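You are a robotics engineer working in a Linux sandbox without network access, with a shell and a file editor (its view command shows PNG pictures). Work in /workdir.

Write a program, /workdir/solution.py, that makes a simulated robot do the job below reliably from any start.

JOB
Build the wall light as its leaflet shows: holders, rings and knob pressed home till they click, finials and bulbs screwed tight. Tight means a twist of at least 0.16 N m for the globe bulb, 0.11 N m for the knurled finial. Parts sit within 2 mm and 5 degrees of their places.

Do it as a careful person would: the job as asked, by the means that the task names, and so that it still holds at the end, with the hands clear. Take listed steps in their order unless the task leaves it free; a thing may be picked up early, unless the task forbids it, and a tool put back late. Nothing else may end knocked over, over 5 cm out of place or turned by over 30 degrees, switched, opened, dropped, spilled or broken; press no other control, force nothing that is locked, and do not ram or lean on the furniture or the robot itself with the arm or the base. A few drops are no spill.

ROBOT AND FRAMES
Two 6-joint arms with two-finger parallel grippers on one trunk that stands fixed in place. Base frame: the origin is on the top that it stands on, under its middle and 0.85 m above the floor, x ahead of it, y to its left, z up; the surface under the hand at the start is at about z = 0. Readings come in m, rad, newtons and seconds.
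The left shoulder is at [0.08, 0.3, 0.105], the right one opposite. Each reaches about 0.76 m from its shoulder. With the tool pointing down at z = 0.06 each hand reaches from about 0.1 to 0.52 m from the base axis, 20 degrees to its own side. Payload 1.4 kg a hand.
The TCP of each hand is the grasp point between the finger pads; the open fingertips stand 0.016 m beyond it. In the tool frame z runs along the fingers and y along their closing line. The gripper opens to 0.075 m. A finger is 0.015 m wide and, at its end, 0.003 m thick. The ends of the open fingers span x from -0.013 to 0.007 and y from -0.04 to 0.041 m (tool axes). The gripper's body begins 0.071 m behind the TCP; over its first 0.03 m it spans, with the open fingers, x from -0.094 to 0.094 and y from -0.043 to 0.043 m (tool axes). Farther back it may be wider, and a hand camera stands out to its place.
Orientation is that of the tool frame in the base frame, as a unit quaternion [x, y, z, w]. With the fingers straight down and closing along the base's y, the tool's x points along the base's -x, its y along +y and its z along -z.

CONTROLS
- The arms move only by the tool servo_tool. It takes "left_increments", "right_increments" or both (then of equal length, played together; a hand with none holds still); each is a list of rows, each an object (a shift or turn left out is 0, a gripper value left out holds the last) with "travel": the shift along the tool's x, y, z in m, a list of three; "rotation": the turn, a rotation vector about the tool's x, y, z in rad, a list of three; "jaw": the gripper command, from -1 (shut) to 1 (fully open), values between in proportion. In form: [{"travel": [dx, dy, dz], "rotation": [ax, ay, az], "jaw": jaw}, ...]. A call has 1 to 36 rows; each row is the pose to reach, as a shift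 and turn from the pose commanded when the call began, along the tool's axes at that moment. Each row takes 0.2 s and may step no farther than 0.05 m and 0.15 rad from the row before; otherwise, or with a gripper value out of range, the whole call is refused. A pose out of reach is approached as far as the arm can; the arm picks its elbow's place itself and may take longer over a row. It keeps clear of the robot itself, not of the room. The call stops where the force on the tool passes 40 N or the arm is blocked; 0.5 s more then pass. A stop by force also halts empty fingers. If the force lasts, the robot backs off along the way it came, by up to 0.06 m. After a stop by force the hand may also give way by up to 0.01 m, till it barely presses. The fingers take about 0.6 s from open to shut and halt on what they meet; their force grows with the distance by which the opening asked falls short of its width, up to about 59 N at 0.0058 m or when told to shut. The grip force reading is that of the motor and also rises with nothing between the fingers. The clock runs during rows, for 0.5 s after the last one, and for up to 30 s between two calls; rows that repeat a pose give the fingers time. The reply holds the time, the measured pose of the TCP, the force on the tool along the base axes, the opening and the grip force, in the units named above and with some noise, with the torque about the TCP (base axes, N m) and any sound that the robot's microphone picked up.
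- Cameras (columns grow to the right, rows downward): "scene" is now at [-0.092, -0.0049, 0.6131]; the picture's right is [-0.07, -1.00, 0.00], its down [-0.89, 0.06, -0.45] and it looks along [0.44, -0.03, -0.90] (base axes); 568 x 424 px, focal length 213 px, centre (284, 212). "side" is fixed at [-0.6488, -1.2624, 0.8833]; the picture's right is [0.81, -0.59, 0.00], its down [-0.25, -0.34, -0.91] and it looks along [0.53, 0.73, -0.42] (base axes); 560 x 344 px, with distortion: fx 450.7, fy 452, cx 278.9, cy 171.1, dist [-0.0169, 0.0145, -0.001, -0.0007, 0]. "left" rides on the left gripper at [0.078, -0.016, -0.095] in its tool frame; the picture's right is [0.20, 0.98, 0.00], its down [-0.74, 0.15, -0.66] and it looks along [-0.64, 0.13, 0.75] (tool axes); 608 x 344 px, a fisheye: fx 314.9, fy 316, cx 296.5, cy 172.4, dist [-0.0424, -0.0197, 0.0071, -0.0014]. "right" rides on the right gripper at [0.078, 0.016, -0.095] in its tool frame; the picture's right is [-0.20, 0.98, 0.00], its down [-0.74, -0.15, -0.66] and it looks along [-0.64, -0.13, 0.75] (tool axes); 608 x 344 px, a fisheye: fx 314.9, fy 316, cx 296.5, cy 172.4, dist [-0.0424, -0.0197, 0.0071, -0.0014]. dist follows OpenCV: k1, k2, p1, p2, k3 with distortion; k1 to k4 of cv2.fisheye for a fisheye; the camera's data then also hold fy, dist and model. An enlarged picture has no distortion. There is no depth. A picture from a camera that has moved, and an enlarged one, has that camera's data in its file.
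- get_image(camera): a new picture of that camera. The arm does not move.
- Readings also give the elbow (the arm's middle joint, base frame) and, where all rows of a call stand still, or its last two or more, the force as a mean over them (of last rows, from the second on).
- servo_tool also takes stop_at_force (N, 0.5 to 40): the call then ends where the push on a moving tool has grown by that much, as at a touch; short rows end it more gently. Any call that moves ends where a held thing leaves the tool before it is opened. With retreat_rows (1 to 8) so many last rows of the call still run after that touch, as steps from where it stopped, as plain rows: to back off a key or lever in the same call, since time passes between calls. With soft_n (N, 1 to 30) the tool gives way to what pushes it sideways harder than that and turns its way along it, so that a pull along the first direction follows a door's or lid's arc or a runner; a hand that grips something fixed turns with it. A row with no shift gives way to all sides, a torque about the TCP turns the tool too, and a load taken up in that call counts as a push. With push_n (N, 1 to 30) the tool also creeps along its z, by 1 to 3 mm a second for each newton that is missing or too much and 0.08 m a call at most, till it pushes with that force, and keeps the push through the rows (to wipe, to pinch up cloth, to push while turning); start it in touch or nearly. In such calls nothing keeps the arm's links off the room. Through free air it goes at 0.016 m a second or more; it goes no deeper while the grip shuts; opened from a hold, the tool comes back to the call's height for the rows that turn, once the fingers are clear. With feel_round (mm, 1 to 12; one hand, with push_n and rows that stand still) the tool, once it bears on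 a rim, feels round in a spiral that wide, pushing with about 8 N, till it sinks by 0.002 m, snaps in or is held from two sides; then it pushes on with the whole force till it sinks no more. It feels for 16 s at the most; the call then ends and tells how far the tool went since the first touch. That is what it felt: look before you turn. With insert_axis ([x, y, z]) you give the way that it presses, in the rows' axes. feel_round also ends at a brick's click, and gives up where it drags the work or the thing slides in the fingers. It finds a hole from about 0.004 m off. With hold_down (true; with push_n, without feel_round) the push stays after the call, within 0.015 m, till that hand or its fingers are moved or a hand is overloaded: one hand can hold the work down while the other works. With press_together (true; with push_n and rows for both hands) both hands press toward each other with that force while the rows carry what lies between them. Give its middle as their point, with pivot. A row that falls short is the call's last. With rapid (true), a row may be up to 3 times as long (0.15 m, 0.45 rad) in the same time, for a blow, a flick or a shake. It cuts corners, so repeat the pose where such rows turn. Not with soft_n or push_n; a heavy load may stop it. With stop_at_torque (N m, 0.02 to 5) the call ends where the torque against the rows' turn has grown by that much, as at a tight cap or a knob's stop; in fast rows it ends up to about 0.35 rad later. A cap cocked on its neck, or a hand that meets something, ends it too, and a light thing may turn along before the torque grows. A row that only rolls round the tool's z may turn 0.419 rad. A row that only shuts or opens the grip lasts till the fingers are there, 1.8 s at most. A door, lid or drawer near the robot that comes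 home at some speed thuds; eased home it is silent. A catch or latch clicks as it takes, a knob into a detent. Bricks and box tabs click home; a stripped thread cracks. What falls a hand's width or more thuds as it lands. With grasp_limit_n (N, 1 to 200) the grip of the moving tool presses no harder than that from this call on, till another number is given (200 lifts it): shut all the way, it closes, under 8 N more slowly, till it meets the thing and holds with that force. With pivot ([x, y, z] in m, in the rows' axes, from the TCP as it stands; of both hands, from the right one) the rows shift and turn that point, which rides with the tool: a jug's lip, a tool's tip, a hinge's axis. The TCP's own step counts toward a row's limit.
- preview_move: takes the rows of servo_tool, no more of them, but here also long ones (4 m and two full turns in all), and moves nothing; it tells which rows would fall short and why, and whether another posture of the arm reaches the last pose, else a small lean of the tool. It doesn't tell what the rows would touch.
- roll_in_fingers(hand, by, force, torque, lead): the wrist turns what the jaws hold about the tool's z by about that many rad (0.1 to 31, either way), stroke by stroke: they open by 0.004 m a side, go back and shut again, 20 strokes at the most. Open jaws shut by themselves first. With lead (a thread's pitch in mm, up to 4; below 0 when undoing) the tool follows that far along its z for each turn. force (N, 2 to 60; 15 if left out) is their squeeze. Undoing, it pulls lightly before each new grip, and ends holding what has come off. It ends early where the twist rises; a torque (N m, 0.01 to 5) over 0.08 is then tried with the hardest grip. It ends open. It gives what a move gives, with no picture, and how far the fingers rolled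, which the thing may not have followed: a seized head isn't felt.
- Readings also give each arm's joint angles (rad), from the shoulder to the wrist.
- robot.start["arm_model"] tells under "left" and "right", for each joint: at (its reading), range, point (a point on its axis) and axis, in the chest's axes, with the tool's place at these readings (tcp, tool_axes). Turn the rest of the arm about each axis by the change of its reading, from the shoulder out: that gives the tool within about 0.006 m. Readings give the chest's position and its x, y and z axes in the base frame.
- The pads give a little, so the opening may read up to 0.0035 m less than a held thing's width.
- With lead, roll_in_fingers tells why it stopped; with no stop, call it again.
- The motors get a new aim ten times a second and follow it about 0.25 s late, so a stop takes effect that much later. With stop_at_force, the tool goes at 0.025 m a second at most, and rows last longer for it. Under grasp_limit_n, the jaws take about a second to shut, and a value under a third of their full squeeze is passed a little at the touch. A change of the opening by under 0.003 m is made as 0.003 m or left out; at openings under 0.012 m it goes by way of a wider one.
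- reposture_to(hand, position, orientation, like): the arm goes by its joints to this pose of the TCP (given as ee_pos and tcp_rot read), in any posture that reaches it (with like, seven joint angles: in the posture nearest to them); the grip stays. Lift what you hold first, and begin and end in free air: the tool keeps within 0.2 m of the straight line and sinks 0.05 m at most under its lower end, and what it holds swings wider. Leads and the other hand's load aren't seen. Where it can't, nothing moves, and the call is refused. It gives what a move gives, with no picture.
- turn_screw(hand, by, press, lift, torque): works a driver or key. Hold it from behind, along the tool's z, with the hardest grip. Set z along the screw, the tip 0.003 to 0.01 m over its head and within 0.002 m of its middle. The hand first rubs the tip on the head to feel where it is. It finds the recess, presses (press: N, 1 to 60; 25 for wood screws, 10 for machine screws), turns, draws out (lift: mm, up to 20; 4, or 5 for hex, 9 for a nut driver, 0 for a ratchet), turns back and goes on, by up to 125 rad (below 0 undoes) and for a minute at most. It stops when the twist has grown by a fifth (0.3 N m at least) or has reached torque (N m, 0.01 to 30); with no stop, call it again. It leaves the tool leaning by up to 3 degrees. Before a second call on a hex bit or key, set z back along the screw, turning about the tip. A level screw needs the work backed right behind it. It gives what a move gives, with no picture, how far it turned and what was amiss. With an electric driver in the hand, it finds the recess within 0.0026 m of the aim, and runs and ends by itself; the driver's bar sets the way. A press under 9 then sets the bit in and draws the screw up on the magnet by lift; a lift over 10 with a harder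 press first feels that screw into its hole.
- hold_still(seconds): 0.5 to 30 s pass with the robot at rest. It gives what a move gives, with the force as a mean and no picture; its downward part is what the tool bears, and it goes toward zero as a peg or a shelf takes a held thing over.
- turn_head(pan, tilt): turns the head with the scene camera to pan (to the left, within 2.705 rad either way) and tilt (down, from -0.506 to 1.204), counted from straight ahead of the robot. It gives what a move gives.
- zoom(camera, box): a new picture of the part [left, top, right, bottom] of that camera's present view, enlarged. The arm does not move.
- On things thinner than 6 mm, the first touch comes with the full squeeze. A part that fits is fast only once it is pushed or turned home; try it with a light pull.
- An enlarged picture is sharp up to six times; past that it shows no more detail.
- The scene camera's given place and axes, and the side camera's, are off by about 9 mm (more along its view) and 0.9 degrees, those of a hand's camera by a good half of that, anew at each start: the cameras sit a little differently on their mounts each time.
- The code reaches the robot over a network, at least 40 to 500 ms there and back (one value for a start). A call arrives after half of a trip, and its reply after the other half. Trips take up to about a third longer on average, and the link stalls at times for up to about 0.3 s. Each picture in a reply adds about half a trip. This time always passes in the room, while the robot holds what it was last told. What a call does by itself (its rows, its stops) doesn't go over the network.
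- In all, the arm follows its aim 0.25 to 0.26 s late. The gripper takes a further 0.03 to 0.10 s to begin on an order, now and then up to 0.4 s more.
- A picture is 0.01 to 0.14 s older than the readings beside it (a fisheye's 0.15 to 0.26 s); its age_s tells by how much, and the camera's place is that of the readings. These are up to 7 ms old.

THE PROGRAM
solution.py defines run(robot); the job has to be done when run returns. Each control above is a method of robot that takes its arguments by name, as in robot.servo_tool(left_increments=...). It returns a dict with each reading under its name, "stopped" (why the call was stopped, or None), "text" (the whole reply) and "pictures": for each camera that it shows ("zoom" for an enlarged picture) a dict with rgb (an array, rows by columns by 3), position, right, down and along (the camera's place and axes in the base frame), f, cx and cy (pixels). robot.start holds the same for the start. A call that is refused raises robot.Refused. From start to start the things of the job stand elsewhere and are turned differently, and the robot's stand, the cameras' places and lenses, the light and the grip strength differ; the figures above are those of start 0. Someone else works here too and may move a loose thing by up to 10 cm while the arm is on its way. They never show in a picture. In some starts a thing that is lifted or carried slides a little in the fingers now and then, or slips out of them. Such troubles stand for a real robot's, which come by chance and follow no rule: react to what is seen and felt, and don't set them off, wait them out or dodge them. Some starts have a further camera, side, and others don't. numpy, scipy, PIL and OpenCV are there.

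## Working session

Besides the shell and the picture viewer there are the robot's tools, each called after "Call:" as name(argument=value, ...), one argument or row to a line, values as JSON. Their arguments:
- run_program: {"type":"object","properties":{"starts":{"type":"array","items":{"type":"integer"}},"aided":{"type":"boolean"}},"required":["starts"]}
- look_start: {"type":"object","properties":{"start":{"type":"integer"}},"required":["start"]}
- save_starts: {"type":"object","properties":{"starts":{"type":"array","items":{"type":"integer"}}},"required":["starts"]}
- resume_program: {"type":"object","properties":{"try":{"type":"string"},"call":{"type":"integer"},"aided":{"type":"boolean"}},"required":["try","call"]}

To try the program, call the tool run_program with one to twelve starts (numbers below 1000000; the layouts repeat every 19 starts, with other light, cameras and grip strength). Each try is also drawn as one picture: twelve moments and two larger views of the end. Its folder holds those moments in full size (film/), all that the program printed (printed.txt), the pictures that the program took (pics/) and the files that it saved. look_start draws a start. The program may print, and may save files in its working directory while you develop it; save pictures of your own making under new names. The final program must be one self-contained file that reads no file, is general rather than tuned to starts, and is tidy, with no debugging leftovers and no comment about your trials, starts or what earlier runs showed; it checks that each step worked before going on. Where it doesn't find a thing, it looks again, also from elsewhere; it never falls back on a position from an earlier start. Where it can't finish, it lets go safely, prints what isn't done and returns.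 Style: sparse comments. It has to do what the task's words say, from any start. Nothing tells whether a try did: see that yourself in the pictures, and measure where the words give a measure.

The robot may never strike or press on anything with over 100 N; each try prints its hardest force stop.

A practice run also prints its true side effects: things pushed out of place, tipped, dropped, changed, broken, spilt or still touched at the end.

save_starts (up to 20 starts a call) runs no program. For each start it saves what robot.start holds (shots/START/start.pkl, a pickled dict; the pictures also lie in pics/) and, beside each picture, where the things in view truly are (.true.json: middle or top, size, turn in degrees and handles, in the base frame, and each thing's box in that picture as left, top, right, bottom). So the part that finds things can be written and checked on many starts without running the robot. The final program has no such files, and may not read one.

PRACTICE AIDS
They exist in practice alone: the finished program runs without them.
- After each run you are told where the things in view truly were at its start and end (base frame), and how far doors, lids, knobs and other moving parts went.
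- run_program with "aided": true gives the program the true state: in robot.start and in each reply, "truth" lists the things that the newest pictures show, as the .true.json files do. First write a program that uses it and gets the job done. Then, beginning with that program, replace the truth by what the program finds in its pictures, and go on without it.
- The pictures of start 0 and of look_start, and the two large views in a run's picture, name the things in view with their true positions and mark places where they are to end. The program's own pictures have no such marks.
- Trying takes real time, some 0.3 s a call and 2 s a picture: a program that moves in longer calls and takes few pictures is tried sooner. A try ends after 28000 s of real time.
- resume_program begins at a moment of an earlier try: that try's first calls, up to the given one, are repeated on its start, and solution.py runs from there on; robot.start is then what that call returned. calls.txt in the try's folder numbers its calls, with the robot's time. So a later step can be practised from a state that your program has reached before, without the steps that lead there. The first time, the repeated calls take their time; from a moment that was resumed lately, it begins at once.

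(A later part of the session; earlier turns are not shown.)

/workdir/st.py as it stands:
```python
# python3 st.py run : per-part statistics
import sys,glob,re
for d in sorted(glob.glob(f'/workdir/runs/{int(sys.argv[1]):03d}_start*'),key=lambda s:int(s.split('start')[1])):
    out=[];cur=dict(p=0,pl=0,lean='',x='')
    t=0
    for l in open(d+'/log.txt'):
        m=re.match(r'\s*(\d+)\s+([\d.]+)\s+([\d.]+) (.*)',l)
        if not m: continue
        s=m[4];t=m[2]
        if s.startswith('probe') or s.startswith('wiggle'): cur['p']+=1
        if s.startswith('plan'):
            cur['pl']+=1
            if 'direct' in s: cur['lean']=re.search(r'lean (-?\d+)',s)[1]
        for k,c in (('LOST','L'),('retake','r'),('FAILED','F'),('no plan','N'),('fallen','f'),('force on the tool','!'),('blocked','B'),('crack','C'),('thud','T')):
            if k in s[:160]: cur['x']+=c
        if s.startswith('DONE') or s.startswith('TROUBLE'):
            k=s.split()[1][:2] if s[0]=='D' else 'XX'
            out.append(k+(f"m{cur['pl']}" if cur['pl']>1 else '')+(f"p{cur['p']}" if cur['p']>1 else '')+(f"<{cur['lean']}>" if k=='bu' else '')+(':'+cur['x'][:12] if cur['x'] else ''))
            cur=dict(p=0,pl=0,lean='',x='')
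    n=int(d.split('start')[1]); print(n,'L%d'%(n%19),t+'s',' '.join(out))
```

Call:
run_program(
  starts=[150,149,122,142,124,125,126,127,128,114,135,148],
)

```text
start 150: the program ran to its end; ended at 2442 s after 1119 calls; force stops 0; side effects: none; picture: runs/050_start150/film.png
truly, at the start (base frame, m): light backboard middle [0.308, 0.086, 0.027], turned -60.0 degrees; rosette middle [0.326, 0.29, 0.011], turned 142.0 degrees; amber shade middle [0.238, -0.124, 0.012], turned -90.0 degrees; rosette middle [0.24, 0.431, 0.011], turned 117.0 degrees; amber shade middle [0.238, -0.212, 0.012], turned -90.0 degrees; rosette middle [0.332, 0.443, 0.011], turned -4.0 degrees; amber shade middle [0.238, -0.3, 0.012], turned -90.0 degrees; cover plate middle [0.408, 0.39, 0.013], turned -90.0 degrees; lamp holder middle [0.082, 0.436, 0.012], turned 152.0 degrees; shade ring middle [0.326, -0.133, 0.013], turned 71.0 degrees; globe bulb middle [0.396, -0.124, 0.042], turned -90.0 degrees; lamp holder middle [0.137, 0.283, 0.012], turned -18.0 degrees; shade ring middle [0.301, -0.19, 0.013], turned 167.0 degrees; globe bulb middle [0.437, -0.221, 0.024], turned 3.0 degrees; lamp holder middle [0.078, 0.516, 0.013], turned 8.0 degrees; shade ring middle [0.312, -0.309, 0.013], turned 23.0 degrees
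truly, at the end (base frame, m): light backboard middle [0.302, 0.086, 0.027], turned -58.0 degrees; rosette middle [0.355, 0.025, 0.05], turned -21.0 degrees; amber shade middle [0.27, 0.161, 0.063], turned 31.0 degrees; rosette middle [0.314, 0.093, 0.05], turned 44.0 degrees; amber shade middle [0.313, 0.093, 0.063], turned -167.0 degrees; rosette middle [0.271, 0.16, 0.05], turned -76.0 degrees; amber shade middle [0.355, 0.026, 0.063], turned 137.0 degrees; cover plate middle [0.313, 0.093, 0.036], turned 122.0 degrees; lamp holder middle [0.313, 0.093, 0.048], turned -174.0 degrees; shade ring middle [0.271, 0.161, 0.067], turned -135.0 degrees; globe bulb middle [0.271, 0.161, 0.092], turned -36.0 degrees; lamp holder middle [0.356, 0.025, 0.048], turned -144.0 degrees; shade ring middle [0.313, 0.093, 0.067], turned 79.0 degrees; globe bulb middle [0.356, 0.025, 0.092], turned 111.0 degrees; lamp holder middle [0.271, 0.161, 0.048], turned 134.0 degrees; shade ring middle [0.356, 0.025, 0.067], turned 84.0 degrees
left: []

start 149: the program ran to its end; ended at 1848 s after 857 calls; force stops 0; side effects: none; picture: runs/050_start149/film.png
truly, at the start (base frame, m): light backboard middle [0.348, 0.301, 0.027], turned -89.0 degrees; rosette middle [0.304, 0.486, 0.011], turned -48.0 degrees; amber shade middle [0.238, 0.076, 0.012], turned -90.0 degrees; rosette middle [0.305, 0.583, 0.011], turned -90.0 degrees; amber shade middle [0.238, -0.012, 0.012], turned -90.0 degrees; rosette middle [0.321, 0.688, 0.011], turned -47.0 degrees; amber shade middle [0.238, -0.1, 0.012], turned -90.0 degrees; cover plate middle [0.408, 0.59, 0.013], turned -90.0 degrees; lamp holder middle [0.103, 0.478, 0.013], turned -54.0 degrees; shade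 ring middle [0.317, 0.1, 0.013], turned -45.0 degrees; globe bulb middle [0.396, 0.076, 0.042], turned -90.0 degrees; lamp holder middle [0.085, 0.642, 0.013], turned 18.0 degrees; shade ring middle [0.336, 0.011, 0.013], turned -12.0 degrees; globe bulb middle [0.434, -0.035, 0.024], turned -95.0 degrees; lamp holder middle [0.135, 0.55, 0.013], turned -156.0 degrees; shade ring middle [0.331, -0.056, 0.013], turned 39.0 degrees
truly, at the end (base frame, m): light backboard middle [0.348, 0.301, 0.027], turned -89.0 degrees; rosette middle [0.362, 0.301, 0.05], turned 164.0 degrees; amber shade middle [0.362, 0.301, 0.063], turned -104.0 degrees; rosette middle [0.36, 0.381, 0.05], turned -46.0 degrees; amber shade middle [0.36, 0.381, 0.063], turned 14.0 degrees; rosette middle [0.363, 0.222, 0.05], turned -31.0 degrees; amber shade middle [0.363, 0.221, 0.063], turned -45.0 degrees; cover plate middle [0.361, 0.302, 0.036], turned 91.0 degrees; lamp holder middle [0.36, 0.381, 0.048], turned -163.0 degrees; shade ring middle [0.361, 0.301, 0.067], turned 45.0 degrees; globe bulb middle [0.36, 0.381, 0.092], turned -40.0 degrees; lamp holder middle [0.361, 0.301, 0.048], turned 175.0 degrees; shade ring middle [0.36, 0.381, 0.067], turned 62.0 degrees; globe bulb middle [0.363, 0.221, 0.092], turned -133.0 degrees; lamp holder middle [0.363, 0.221, 0.048], turned -90.0 degrees; shade ring middle [0.363, 0.221, 0.067], turned -172.0 degrees
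left: []

start 122: the program ran to its end; ended at 2201 s after 1062 calls; force stops 0; side effects: none; picture: runs/050_start122/film.png
truly, at the start (base frame, m): light backboard middle [0.266, 0.301, 0.027], turned 123.0 degrees; rosette middle [0.305, 0.505, 0.011], turned -90.0 degrees; amber shade middle [0.238, 0.076, 0.012], turned -90.0 degrees; rosette middle [0.305, 0.583, 0.011], turned -90.0 degrees; amber shade middle [0.238, -0.012, 0.012], turned -90.0 degrees; rosette middle [0.272, 0.66, 0.011], turned 154.0 degrees; amber shade middle [0.238, -0.1, 0.012], turned -90.0 degrees; cover plate middle [0.408, 0.59, 0.013], turned -90.0 degrees; lamp holder middle [0.088, 0.456, 0.013], turned 165.0 degrees; shade ring middle [0.318, 0.076, 0.013], turned -90.0 degrees; globe bulb middle [0.396, 0.076, 0.042], turned -90.0 degrees; lamp holder middle [0.225, 0.542, 0.018], turned -171.0 degrees; shade ring middle [0.329, -0.032, 0.013], turned -6.0 degrees; globe bulb middle [0.396, -0.008, 0.042], turned -90.0 degrees; lamp holder middle [0.059, 0.606, 0.013], turned 114.0 degrees; shade ring middle [0.318, -0.084, 0.013], turned -90.0 degrees
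truly, at the end (base frame, m): light backboard middle [0.267, 0.302, 0.027], turned 123.0 degrees; rosette middle [0.256, 0.294, 0.05], turned -175.0 degrees; amber shade middle [0.301, 0.228, 0.063], turned -42.0 degrees; rosette middle [0.3, 0.228, 0.05], turned -146.0 degrees; amber shade middle [0.257, 0.296, 0.063], turned -46.0 degrees; rosette middle [0.213, 0.362, 0.05], turned 141.0 degrees; amber shade middle [0.213, 0.361, 0.063], turned -25.0 degrees; cover plate middle [0.256, 0.295, 0.036], turned 123.0 degrees; lamp holder middle [0.212, 0.361, 0.048], turned 121.0 degrees; shade ring middle [0.256, 0.295, 0.067], turned 34.0 degrees; globe bulb middle [0.3, 0.228, 0.092], turned -69.0 degrees; lamp holder middle [0.256, 0.295, 0.048], turned -175.0 degrees; shade ring middle [0.3, 0.228, 0.067], turned 102.0 degrees; globe bulb middle [0.256, 0.295, 0.092], turned -55.0 degrees; lamp holder middle [0.3, 0.228, 0.048], turned 85.0 degrees; shade ring middle [0.212, 0.361, 0.067], turned 79.0 degrees
left: []

start 142: the program ran to its end; ended at 2320 s after 965 calls; force stops 0; side effects: none; picture: runs/050_start142/film.png
truly, at the start (base frame, m): light backboard middle [0.309, 0.199, 0.027], turned 12.0 degrees; rosette middle [0.305, 0.405, 0.011], turned -90.0 degrees; amber shade middle [0.238, -0.024, 0.012], turned -90.0 degrees; rosette middle [0.296, 0.48, 0.011], turned 35.0 degrees; amber shade middle [0.238, -0.112, 0.012], turned -90.0 degrees; rosette middle [0.305, 0.561, 0.011], turned -90.0 degrees; amber shade middle [0.238, -0.2, 0.012], turned -90.0 degrees; cover plate middle [0.408, 0.49, 0.013], turned -90.0 degrees; lamp holder middle [0.218, 0.498, 0.017], turned -11.0 degrees; shade ring middle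 [0.302, 0.0, 0.013], turned 112.0 degrees; globe bulb middle [0.452, 0.115, 0.02], turned -104.0 degrees; lamp holder middle [0.082, 0.476, 0.013], turned 117.0 degrees; shade ring middle [0.331, -0.126, 0.013], turned 44.0 degrees; globe bulb middle [0.396, -0.108, 0.042], turned -90.0 degrees; lamp holder middle [0.143, 0.552, 0.013], turned 112.0 degrees; shade ring middle [0.318, -0.184, 0.013], turned -90.0 degrees
truly, at the end (base frame, m): light backboard middle [0.308, 0.2, 0.027], turned 13.0 degrees; rosette middle [0.305, 0.213, 0.05], turned -108.0 degrees; amber shade middle [0.227, 0.195, 0.063], turned -48.0 degrees; rosette middle [0.383, 0.23, 0.05], turned -5.0 degrees; amber shade middle [0.305, 0.212, 0.063], turned 41.0 degrees; rosette middle [0.227, 0.195, 0.05], turned -137.0 degrees; amber shade middle [0.383, 0.23, 0.063], turned -33.0 degrees; cover plate middle [0.305, 0.213, 0.036], turned -167.0 degrees; lamp holder middle [0.305, 0.212, 0.048], turned -75.0 degrees; shade ring middle [0.227, 0.195, 0.067], turned 157.0 degrees; globe bulb middle [0.383, 0.23, 0.092], turned 178.0 degrees; lamp holder middle [0.383, 0.23, 0.048], turned -92.0 degrees; shade ring middle [0.305, 0.212, 0.067], turned -154.0 degrees; globe bulb middle [0.227, 0.195, 0.092], turned -44.0 degrees; lamp holder middle [0.227, 0.195, 0.048], turned 44.0 degrees; shade ring middle [0.383, 0.23, 0.067], turned -47.0 degrees
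left: []

start 124: the program ran to its end; ended at 2647 s after 1044 calls; force stops 0; side effects: none; picture: runs/050_start124/film.png
truly, at the start (base frame, m): light backboard middle [0.319, 0.288, 0.027], turned -92.0 degrees; rosette middle [0.305, 0.505, 0.011], turned -90.0 degrees; amber shade middle [0.238, 0.076, 0.012], turned -90.0 degrees; rosette middle [0.305, 0.583, 0.011], turned -90.0 degrees; amber shade middle [0.257, -0.011, 0.012], turned 93.0 degrees; rosette middle [0.323, 0.679, 0.011], turned 16.0 degrees; amber shade middle [0.238, -0.1, 0.012], turned -90.0 degrees; cover plate middle [0.408, 0.59, 0.013], turned -90.0 degrees; lamp holder middle [0.148, 0.458, 0.013], turned -126.0 degrees; shade ring middle [0.325, 0.066, 0.013], turned -43.0 degrees; globe bulb middle [0.44, 0.107, 0.023], turned 63.0 degrees; lamp holder middle [0.124, 0.533, 0.013], turned -54.0 degrees; shade ring middle [0.318, -0.004, 0.013], turned -90.0 degrees; globe bulb middle [0.396, -0.008, 0.042], turned -90.0 degrees; lamp holder middle [0.177, 0.632, 0.013], turned 89.0 degrees; shade ring middle [0.318, -0.084, 0.013], turned -90.0 degrees
truly, at the end (base frame, m): light backboard middle [0.32, 0.288, 0.027], turned -93.0 degrees; rosette middle [0.333, 0.288, 0.05], turned 164.0 degrees; amber shade middle [0.339, 0.368, 0.063], turned 12.0 degrees; rosette middle [0.338, 0.368, 0.05], turned -95.0 degrees; amber shade middle [0.333, 0.287, 0.063], turned 45.0 degrees; rosette middle [0.329, 0.208, 0.05], turned 12.0 degrees; amber shade middle [0.329, 0.208, 0.063], turned -47.0 degrees; cover plate middle [0.333, 0.287, 0.036], turned -93.0 degrees; lamp holder middle [0.333, 0.288, 0.048], turned 178.0 degrees; shade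 ring middle [0.337, 0.368, 0.067], turned 14.0 degrees; globe bulb middle [0.328, 0.208, 0.092], turned 177.0 degrees; lamp holder middle [0.337, 0.367, 0.048], turned -168.0 degrees; shade ring middle [0.333, 0.288, 0.067], turned 27.0 degrees; globe bulb middle [0.337, 0.368, 0.092], turned -23.0 degrees; lamp holder middle [0.328, 0.208, 0.048], turned 55.0 degrees; shade ring middle [0.328, 0.208, 0.067], turned 42.0 degrees
left: []

start 125: the program ran to its end; ended at 2126 s after 1042 calls; force stops 0; side effects: none; picture: runs/050_start125/film.png
truly, at the start (base frame, m): light backboard middle [0.283, 0.189, 0.027], turned 37.0 degrees; rosette middle [0.305, 0.405, 0.011], turned -90.0 degrees; amber shade middle [0.238, -0.024, 0.012], turned -90.0 degrees; rosette middle [0.305, 0.483, 0.011], turned -90.0 degrees; amber shade middle [0.243, -0.125, 0.012], turned -5.0 degrees; rosette middle [0.305, 0.561, 0.011], turned -90.0 degrees; amber shade middle [0.238, -0.2, 0.012], turned -90.0 degrees; cover plate middle [0.408, 0.49, 0.013], turned -90.0 degrees; lamp holder middle [0.106, 0.531, 0.013], turned -166.0 degrees; shade ring middle [0.318, -0.024, 0.013], turned -90.0 degrees; globe bulb middle [0.377, -0.002, 0.028], turned -86.0 degrees; lamp holder middle [0.077, 0.599, 0.013], turned -41.0 degrees; shade ring middle [0.311, -0.118, 0.013], turned 96.0 degrees; globe bulb middle [0.396, -0.108, 0.042], turned -90.0 degrees; lamp holder middle [0.235, 0.518, 0.031], turned -90.0 degrees; shade ring middle [0.318, -0.184, 0.013], turned -90.0 degrees
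truly, at the end (base frame, m): light backboard middle [0.283, 0.189, 0.027], turned 38.0 degrees; rosette middle [0.274, 0.2, 0.05], turned -82.0 degrees; amber shade middle [0.212, 0.15, 0.063], turned -23.0 degrees; rosette middle [0.339, 0.248, 0.05], turned -127.0 degrees; amber shade middle [0.274, 0.199, 0.063], turned -40.0 degrees; rosette middle [0.212, 0.15, 0.05], turned -96.0 degrees; amber shade middle [0.339, 0.248, 0.063], turned -6.0 degrees; cover plate middle [0.275, 0.199, 0.036], turned -142.0 degrees; lamp holder middle [0.275, 0.199, 0.048], turned 157.0 degrees; shade ring middle [0.211, 0.151, 0.067], turned -22.0 degrees; globe bulb middle [0.338, 0.248, 0.092], turned -118.0 degrees; lamp holder middle [0.338, 0.248, 0.048], turned -178.0 degrees; shade ring middle [0.275, 0.199, 0.067], turned 134.0 degrees; globe bulb middle [0.211, 0.151, 0.092], turned -45.0 degrees; lamp holder middle [0.211, 0.151, 0.048], turned 174.0 degrees; shade ring middle [0.338, 0.248, 0.067], turned -37.0 degrees
left: []

start 126: the program ran to its end; ended at 2159 s after 940 calls; force stops 0; side effects: none; picture: runs/050_start126/film.png
truly, at the start (base frame, m): light backboard middle [0.292, 0.292, 0.027], turned 54.0 degrees; rosette middle [0.305, 0.505, 0.011], turned -90.0 degrees; amber shade middle [0.238, 0.076, 0.012], turned -90.0 degrees; rosette middle [0.295, 0.593, 0.011], turned -65.0 degrees; amber shade middle [0.238, -0.012, 0.012], turned -90.0 degrees; rosette middle [0.259, 0.684, 0.011], turned -149.0 degrees; amber shade middle [0.238, -0.1, 0.012], turned -90.0 degrees; cover plate middle [0.408, 0.59, 0.013], turned -90.0 degrees; lamp holder middle [0.073, 0.531, 0.013], turned -28.0 degrees; shade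 ring middle [0.316, 0.077, 0.013], turned -88.0 degrees; globe bulb middle [0.356, 0.083, 0.025], turned 146.0 degrees; lamp holder middle [0.174, 0.561, 0.012], turned 163.0 degrees; shade ring middle [0.306, 0.018, 0.013], turned 9.0 degrees; globe bulb middle [0.423, -0.017, 0.027], turned 77.0 degrees; lamp holder middle [0.242, 0.635, 0.017], turned 57.0 degrees; shade ring middle [0.323, -0.07, 0.013], turned 147.0 degrees
truly, at the end (base frame, m): light backboard middle [0.291, 0.292, 0.027], turned 54.0 degrees; rosette middle [0.234, 0.235, 0.05], turned -97.0 degrees; amber shade middle [0.235, 0.235, 0.063], turned -22.0 degrees; rosette middle [0.282, 0.3, 0.05], turned -87.0 degrees; amber shade middle [0.281, 0.3, 0.063], turned -9.0 degrees; rosette middle [0.328, 0.364, 0.05], turned -142.0 degrees; amber shade middle [0.329, 0.365, 0.063], turned 12.0 degrees; cover plate middle [0.282, 0.3, 0.036], turned -126.0 degrees; lamp holder middle [0.234, 0.235, 0.048], turned 155.0 degrees; shade ring middle [0.328, 0.364, 0.067], turned -65.0 degrees; globe bulb middle [0.234, 0.235, 0.092], turned -153.0 degrees; lamp holder middle [0.328, 0.364, 0.048], turned 106.0 degrees; shade ring middle [0.234, 0.235, 0.067], turned 32.0 degrees; globe bulb middle [0.281, 0.3, 0.092], turned 178.0 degrees; lamp holder middle [0.281, 0.3, 0.048], turned -2.0 degrees; shade ring middle [0.281, 0.3, 0.067], turned 112.0 degrees
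left: []

start 127: the program ran to its end; ended at 2537 s after 1173 calls; force stops 0; side effects: none; picture: runs/050_start127/film.png
truly, at the start (base frame, m): light backboard middle [0.274, 0.208, 0.027], turned 159.0 degrees; rosette middle [0.305, 0.405, 0.011], turned -90.0 degrees; amber shade middle [0.238, -0.024, 0.012], turned -90.0 degrees; rosette middle [0.305, 0.483, 0.011], turned -90.0 degrees; amber shade middle [0.238, -0.112, 0.012], turned -90.0 degrees; rosette middle [0.235, 0.475, 0.011], turned -160.0 degrees; amber shade middle [0.238, -0.2, 0.012], turned -90.0 degrees; cover plate middle [0.408, 0.49, 0.013], turned -90.0 degrees; lamp holder middle [0.096, 0.455, 0.012], turned 166.0 degrees; shade ring middle [0.31, -0.032, 0.013], turned -31.0 degrees; globe bulb middle [0.396, -0.024, 0.042], turned -90.0 degrees; lamp holder middle [0.23, 0.573, 0.018], turned -51.0 degrees; shade ring middle [0.308, -0.091, 0.013], turned -10.0 degrees; globe bulb middle [0.426, -0.112, 0.024], turned 61.0 degrees; lamp holder middle [0.137, 0.55, 0.013], turned -144.0 degrees; shade ring middle [0.318, -0.184, 0.013], turned -90.0 degrees
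truly, at the end (base frame, m): light backboard middle [0.274, 0.209, 0.027], turned 159.0 degrees; rosette middle [0.196, 0.226, 0.05], turned -126.0 degrees; amber shade middle [0.345, 0.169, 0.063], turned -51.0 degrees; rosette middle [0.27, 0.198, 0.05], turned -140.0 degrees; amber shade middle [0.269, 0.198, 0.063], turned -141.0 degrees; rosette middle [0.345, 0.169, 0.05], turned 135.0 degrees; amber shade middle [0.195, 0.225, 0.063], turned -6.0 degrees; cover plate middle [0.269, 0.198, 0.036], turned 159.0 degrees; lamp holder middle [0.27, 0.197, 0.048], turned 110.0 degrees; shade ring middle [0.345, 0.169, 0.067], turned 53.0 degrees; globe bulb middle [0.345, 0.169, 0.092], turned -60.0 degrees; lamp holder middle [0.345, 0.169, 0.048], turned 140.0 degrees; shade ring middle [0.27, 0.197, 0.067], turned 134.0 degrees; globe bulb middle [0.27, 0.197, 0.092], turned 143.0 degrees; lamp holder middle [0.195, 0.225, 0.048], turned 175.0 degrees; shade ring middle [0.195, 0.225, 0.067], turned -21.0 degrees
left: []

start 128: the program ran to its end; ended at 2252 s after 1012 calls; force stops 0; side effects: none; picture: runs/050_start128/film.png
truly, at the start (base frame, m): light backboard middle [0.309, 0.187, 0.027], turned 149.0 degrees; rosette middle [0.292, 0.408, 0.011], turned -168.0 degrees; amber shade middle [0.253, -0.005, 0.012], turned 10.0 degrees; rosette middle [0.317, 0.486, 0.011], turned -63.0 degrees; amber shade middle [0.245, -0.084, 0.012], turned -87.0 degrees; rosette middle [0.305, 0.561, 0.011], turned -90.0 degrees; amber shade middle [0.249, -0.172, 0.012], turned -87.0 degrees; cover plate middle [0.408, 0.49, 0.013], turned -90.0 degrees; lamp holder middle [0.138, 0.474, 0.013], turned 100.0 degrees; shade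 ring middle [0.321, 0.007, 0.013], turned -87.0 degrees; globe bulb middle [0.412, 0.037, 0.024], turned 121.0 degrees; lamp holder middle [0.147, 0.547, 0.013], turned 12.0 degrees; shade ring middle [0.317, -0.084, 0.013], turned -14.0 degrees; globe bulb middle [0.403, -0.073, 0.042], turned -87.0 degrees; lamp holder middle [0.15, 0.392, 0.013], turned -55.0 degrees; shade ring middle [0.318, -0.157, 0.013], turned -135.0 degrees
truly, at the end (base frame, m): light backboard middle [0.309, 0.187, 0.027], turned 149.0 degrees; rosette middle [0.302, 0.176, 0.05], turned 134.0 degrees; amber shade middle [0.371, 0.134, 0.063], turned 54.0 degrees; rosette middle [0.37, 0.135, 0.05], turned -123.0 degrees; amber shade middle [0.303, 0.175, 0.063], turned -28.0 degrees; rosette middle [0.234, 0.217, 0.05], turned -165.0 degrees; amber shade middle [0.234, 0.217, 0.063], turned 1.0 degrees; cover plate middle [0.302, 0.176, 0.036], turned 149.0 degrees; lamp holder middle [0.302, 0.176, 0.048], turned -105.0 degrees; shade ring middle [0.371, 0.135, 0.067], turned -74.0 degrees; globe bulb middle [0.234, 0.217, 0.092], turned 136.0 degrees; lamp holder middle [0.371, 0.135, 0.048], turned 135.0 degrees; shade ring middle [0.302, 0.176, 0.067], turned 104.0 degrees; globe bulb middle [0.371, 0.135, 0.092], turned -66.0 degrees; lamp holder middle [0.234, 0.217, 0.048], turned 121.0 degrees; shade ring middle [0.234, 0.217, 0.067], turned -77.0 degrees
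left: []

start 114: the program ran to its end; ended at 2282 s after 1046 calls; force stops 0; side effects: none; picture: runs/050_start114/film.png
truly, at the start (base frame, m): light backboard middle [0.351, -0.002, 0.027], turned -78.0 degrees; rosette middle [0.328, 0.198, 0.011], turned 145.0 degrees; amber shade middle [0.238, -0.224, 0.012], turned -90.0 degrees; rosette middle [0.305, 0.297, 0.011], turned 105.0 degrees; amber shade middle [0.238, -0.312, 0.012], turned -90.0 degrees; rosette middle [0.236, 0.198, 0.011], turned -114.0 degrees; amber shade middle [0.238, -0.4, 0.012], turned -90.0 degrees; cover plate middle [0.408, 0.29, 0.013], turned -90.0 degrees; lamp holder middle [0.09, 0.153, 0.013], turned 66.0 degrees; shade ring middle [0.312, -0.231, 0.013], turned -163.0 degrees; globe bulb middle [0.428, -0.226, 0.024], turned 28.0 degrees; lamp holder middle [0.158, 0.361, 0.013], turned 125.0 degrees; shade ring middle [0.337, -0.3, 0.013], turned -175.0 degrees; globe bulb middle [0.396, -0.308, 0.042], turned -90.0 degrees; lamp holder middle [0.235, 0.318, 0.031], turned -90.0 degrees; shade ring middle [0.323, -0.409, 0.013], turned 26.0 degrees
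truly, at the end (base frame, m): light backboard middle [0.351, -0.001, 0.027], turned -78.0 degrees; rosette middle [0.364, 0.001, 0.05], turned 114.0 degrees; amber shade middle [0.363, 0.002, 0.063], turned 174.0 degrees; rosette middle [0.348, 0.08, 0.05], turned 27.0 degrees; amber shade middle [0.347, 0.08, 0.063], turned -153.0 degrees; rosette middle [0.379, -0.077, 0.05], turned -103.0 degrees; amber shade middle [0.38, -0.076, 0.063], turned -108.0 degrees; cover plate middle [0.362, 0.002, 0.036], turned 102.0 degrees; lamp holder middle [0.363, 0.001, 0.048], turned 85.0 degrees; shade ring middle [0.347, 0.08, 0.067], turned -123.0 degrees; globe bulb middle [0.363, 0.001, 0.092], turned 168.0 degrees; lamp holder middle [0.38, -0.077, 0.048], turned 79.0 degrees; shade ring middle [0.38, -0.077, 0.067], turned -133.0 degrees; globe bulb middle [0.347, 0.08, 0.092], turned -30.0 degrees; lamp holder middle [0.347, 0.08, 0.048], turned -137.0 degrees; shade ring middle [0.363, 0.001, 0.067], turned 50.0 degrees
left: []

start 135: the program ran to its end; ended at 2706 s after 1152 calls; force stops 0; side effects: none; picture: runs/050_start135/film.png
truly, at the start (base frame, m): light backboard middle [0.273, 0.103, 0.027], turned -51.0 degrees; rosette middle [0.305, 0.305, 0.011], turned -90.0 degrees; amber shade middle [0.235, -0.122, 0.012], turned -90.0 degrees; rosette middle [0.289, 0.38, 0.011], turned 10.0 degrees; amber shade middle [0.235, -0.21, 0.012], turned -90.0 degrees; rosette middle [0.305, 0.461, 0.011], turned -90.0 degrees; amber shade middle [0.235, -0.298, 0.012], turned -90.0 degrees; cover plate middle [0.408, 0.39, 0.013], turned -90.0 degrees; lamp holder middle [0.228, 0.416, 0.018], turned -167.0 degrees; shade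 ring middle [0.327, -0.098, 0.013], turned 94.0 degrees; globe bulb middle [0.429, -0.147, 0.025], turned -22.0 degrees; lamp holder middle [0.133, 0.402, 0.012], turned -39.0 degrees; shade ring middle [0.3, -0.174, 0.013], turned 8.0 degrees; globe bulb middle [0.424, -0.232, 0.024], turned 0.0 degrees; lamp holder middle [0.144, 0.504, 0.013], turned -127.0 degrees; shade ring middle [0.3, -0.26, 0.013], turned -143.0 degrees
truly, at the end (base frame, m): light backboard middle [0.274, 0.103, 0.027], turned -51.0 degrees; rosette middle [0.285, 0.112, 0.05], turned -141.0 degrees; amber shade middle [0.234, 0.174, 0.063], turned -171.0 degrees; rosette middle [0.335, 0.05, 0.05], turned -56.0 degrees; amber shade middle [0.285, 0.112, 0.063], turned -155.0 degrees; rosette middle [0.235, 0.174, 0.05], turned -171.0 degrees; amber shade middle [0.335, 0.05, 0.063], turned 129.0 degrees; cover plate middle [0.284, 0.111, 0.036], turned 129.0 degrees; lamp holder middle [0.335, 0.05, 0.048], turned -174.0 degrees; shade ring middle [0.234, 0.174, 0.067], turned 130.0 degrees; globe bulb middle [0.335, 0.05, 0.092], turned -116.0 degrees; lamp holder middle [0.234, 0.174, 0.048], turned -92.0 degrees; shade ring middle [0.285, 0.112, 0.067], turned 33.0 degrees; globe bulb middle [0.285, 0.112, 0.092], turned 157.0 degrees; lamp holder middle [0.285, 0.112, 0.048], turned 95.0 degrees; shade ring middle [0.335, 0.05, 0.067], turned -89.0 degrees
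left: []

start 148: the program ran to its end; ended at 2266 s after 995 calls; force stops 0; side effects: none; picture: runs/050_start148/film.png
truly, at the start (base frame, m): light backboard middle [0.31, 0.053, 0.027], turned -8.0 degrees; rosette middle [0.28, 0.249, 0.011], turned 179.0 degrees; amber shade middle [0.241, -0.156, 0.012], turned -88.0 degrees; rosette middle [0.241, 0.38, 0.011], turned 59.0 degrees; amber shade middle [0.245, -0.244, 0.012], turned -88.0 degrees; rosette middle [0.322, 0.346, 0.011], turned 104.0 degrees; amber shade middle [0.249, -0.332, 0.012], turned -88.0 degrees; cover plate middle [0.408, 0.34, 0.013], turned -90.0 degrees; lamp holder middle [0.178, 0.205, 0.013], turned -78.0 degrees; shade ring middle [0.33, -0.134, 0.013], turned 32.0 degrees; globe bulb middle [0.399, -0.149, 0.042], turned -88.0 degrees; lamp holder middle [0.235, 0.308, 0.031], turned -90.0 degrees; shade ring middle [0.345, -0.201, 0.013], turned -90.0 degrees; globe bulb middle [0.403, -0.233, 0.042], turned -88.0 degrees; lamp holder middle [0.113, 0.482, 0.012], turned -27.0 degrees; shade ring middle [0.345, -0.322, 0.013], turned 137.0 degrees
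truly, at the end (base frame, m): light backboard middle [0.31, 0.053, 0.027], turned -8.0 degrees; rosette middle [0.391, 0.055, 0.05], turned -144.0 degrees; amber shade middle [0.312, 0.066, 0.063], turned 37.0 degrees; rosette middle [0.312, 0.065, 0.05], turned 25.0 degrees; amber shade middle [0.233, 0.077, 0.063], turned -82.0 degrees; rosette middle [0.233, 0.078, 0.05], turned 80.0 degrees; amber shade middle [0.392, 0.054, 0.063], turned 40.0 degrees; cover plate middle [0.311, 0.065, 0.036], turned 172.0 degrees; lamp holder middle [0.391, 0.054, 0.048], turned 149.0 degrees; shade ring middle [0.233, 0.078, 0.067], turned 113.0 degrees; globe bulb middle [0.312, 0.066, 0.092], turned -95.0 degrees; lamp holder middle [0.233, 0.078, 0.048], turned -158.0 degrees; shade ring middle [0.312, 0.066, 0.067], turned -8.0 degrees; globe bulb middle [0.233, 0.078, 0.092], turned -36.0 degrees; lamp holder middle [0.312, 0.066, 0.048], turned -159.0 degrees; shade ring middle [0.391, 0.054, 0.067], turned -174.0 degrees
left: []
```

```bash
cd /workdir && python3 st.py 50
```

```text
114 L0 2281.4s hom2p3 hom3 hom3 plp3 fim2 fim2 rop4 rop4 rom2p4 shp3 shp3 shp3 ri ri ri bu<24> bum2<30> bum3<42> knp8
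122 L8 2200.3s hom3 hom2 hom3 plp3 fim2 fim3 rom2p4 rop4 rop4 shp3 shp3 shp3 ri ri ri bu<12> bu<12> bu<30> kn
124 L10 2645.7s hom2 hom3p2 hom4 plp3 fim3 fim3 rop4 rop4 rop4 shp16 shp3 shp3 ri ri ri bu<18> bu<30> bum2<36> kn
125 L11 2125.9s ho hom2 hom2 plp3 fim2 fim2 rop4 rop4 rop4 shp3 shp3 shp4 ri ri ri bu<24> bu<36> bup4<48>:Fr kn
126 L12 2158.8s hom2 hom2 hom3 plp3 fi fi rop4 rop4 rop4 shp3 shp3 shp3 ri ri ri bu<48> bum2<30> bum3<36>:Fr kn
127 L13 2536.3s hom2 hom3 hom3p2 plp3 fim2 fim3 rop4 rop4 rop4 shp3 shp6 shp4 ri ri ri bu<18> bum3p2<30> bum2<36> kn
128 L14 2251.1s hom3 hom2 hom3 plp3 fim2 fim7:Lf rop4 rop4 rop4 shp3 shp3 shp3 ri ri ri bu<24> bu<36> bum2p2<36> kn
135 L2 2705.3s hom2 hom3 hom4 plp3 fi fim3 rop4 rop4 rop4 shp3 shp4 shp3 ri ri ri bup2<30> bup2<48> bu<-24>:Fr knm10:NNFr
142 L9 2319.5s hom4 hom3 hom2 plp3 fi fim2 rop4 rop4 rop4 shp3 shp3 shp8 rip2 ri ri bu<30> bu<42> bum2<30>:N kn
148 L15 2266.0s ho hom3 hom3 plp3 fi fim2 rop4 rop4 rop4 shp4 shp3 shp3 ri ri ri bu<12> bu<18> bu<36> kn
149 L16 1848.1s hom2 hom2 hom3 plp3 fi fip3 rop4 rop4 rop4 shp3 shp3 shp3 ri ri ri bu<12> bu<30> bu<48> kn
150 L17 2441.8s hom3 hom5 hom4 plp3 fim2 fim5:L rop4 rop4 rop4 shp3 shp3 shp3 ri ri ri bu<30> bu<30> bum2<30> knp2
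```

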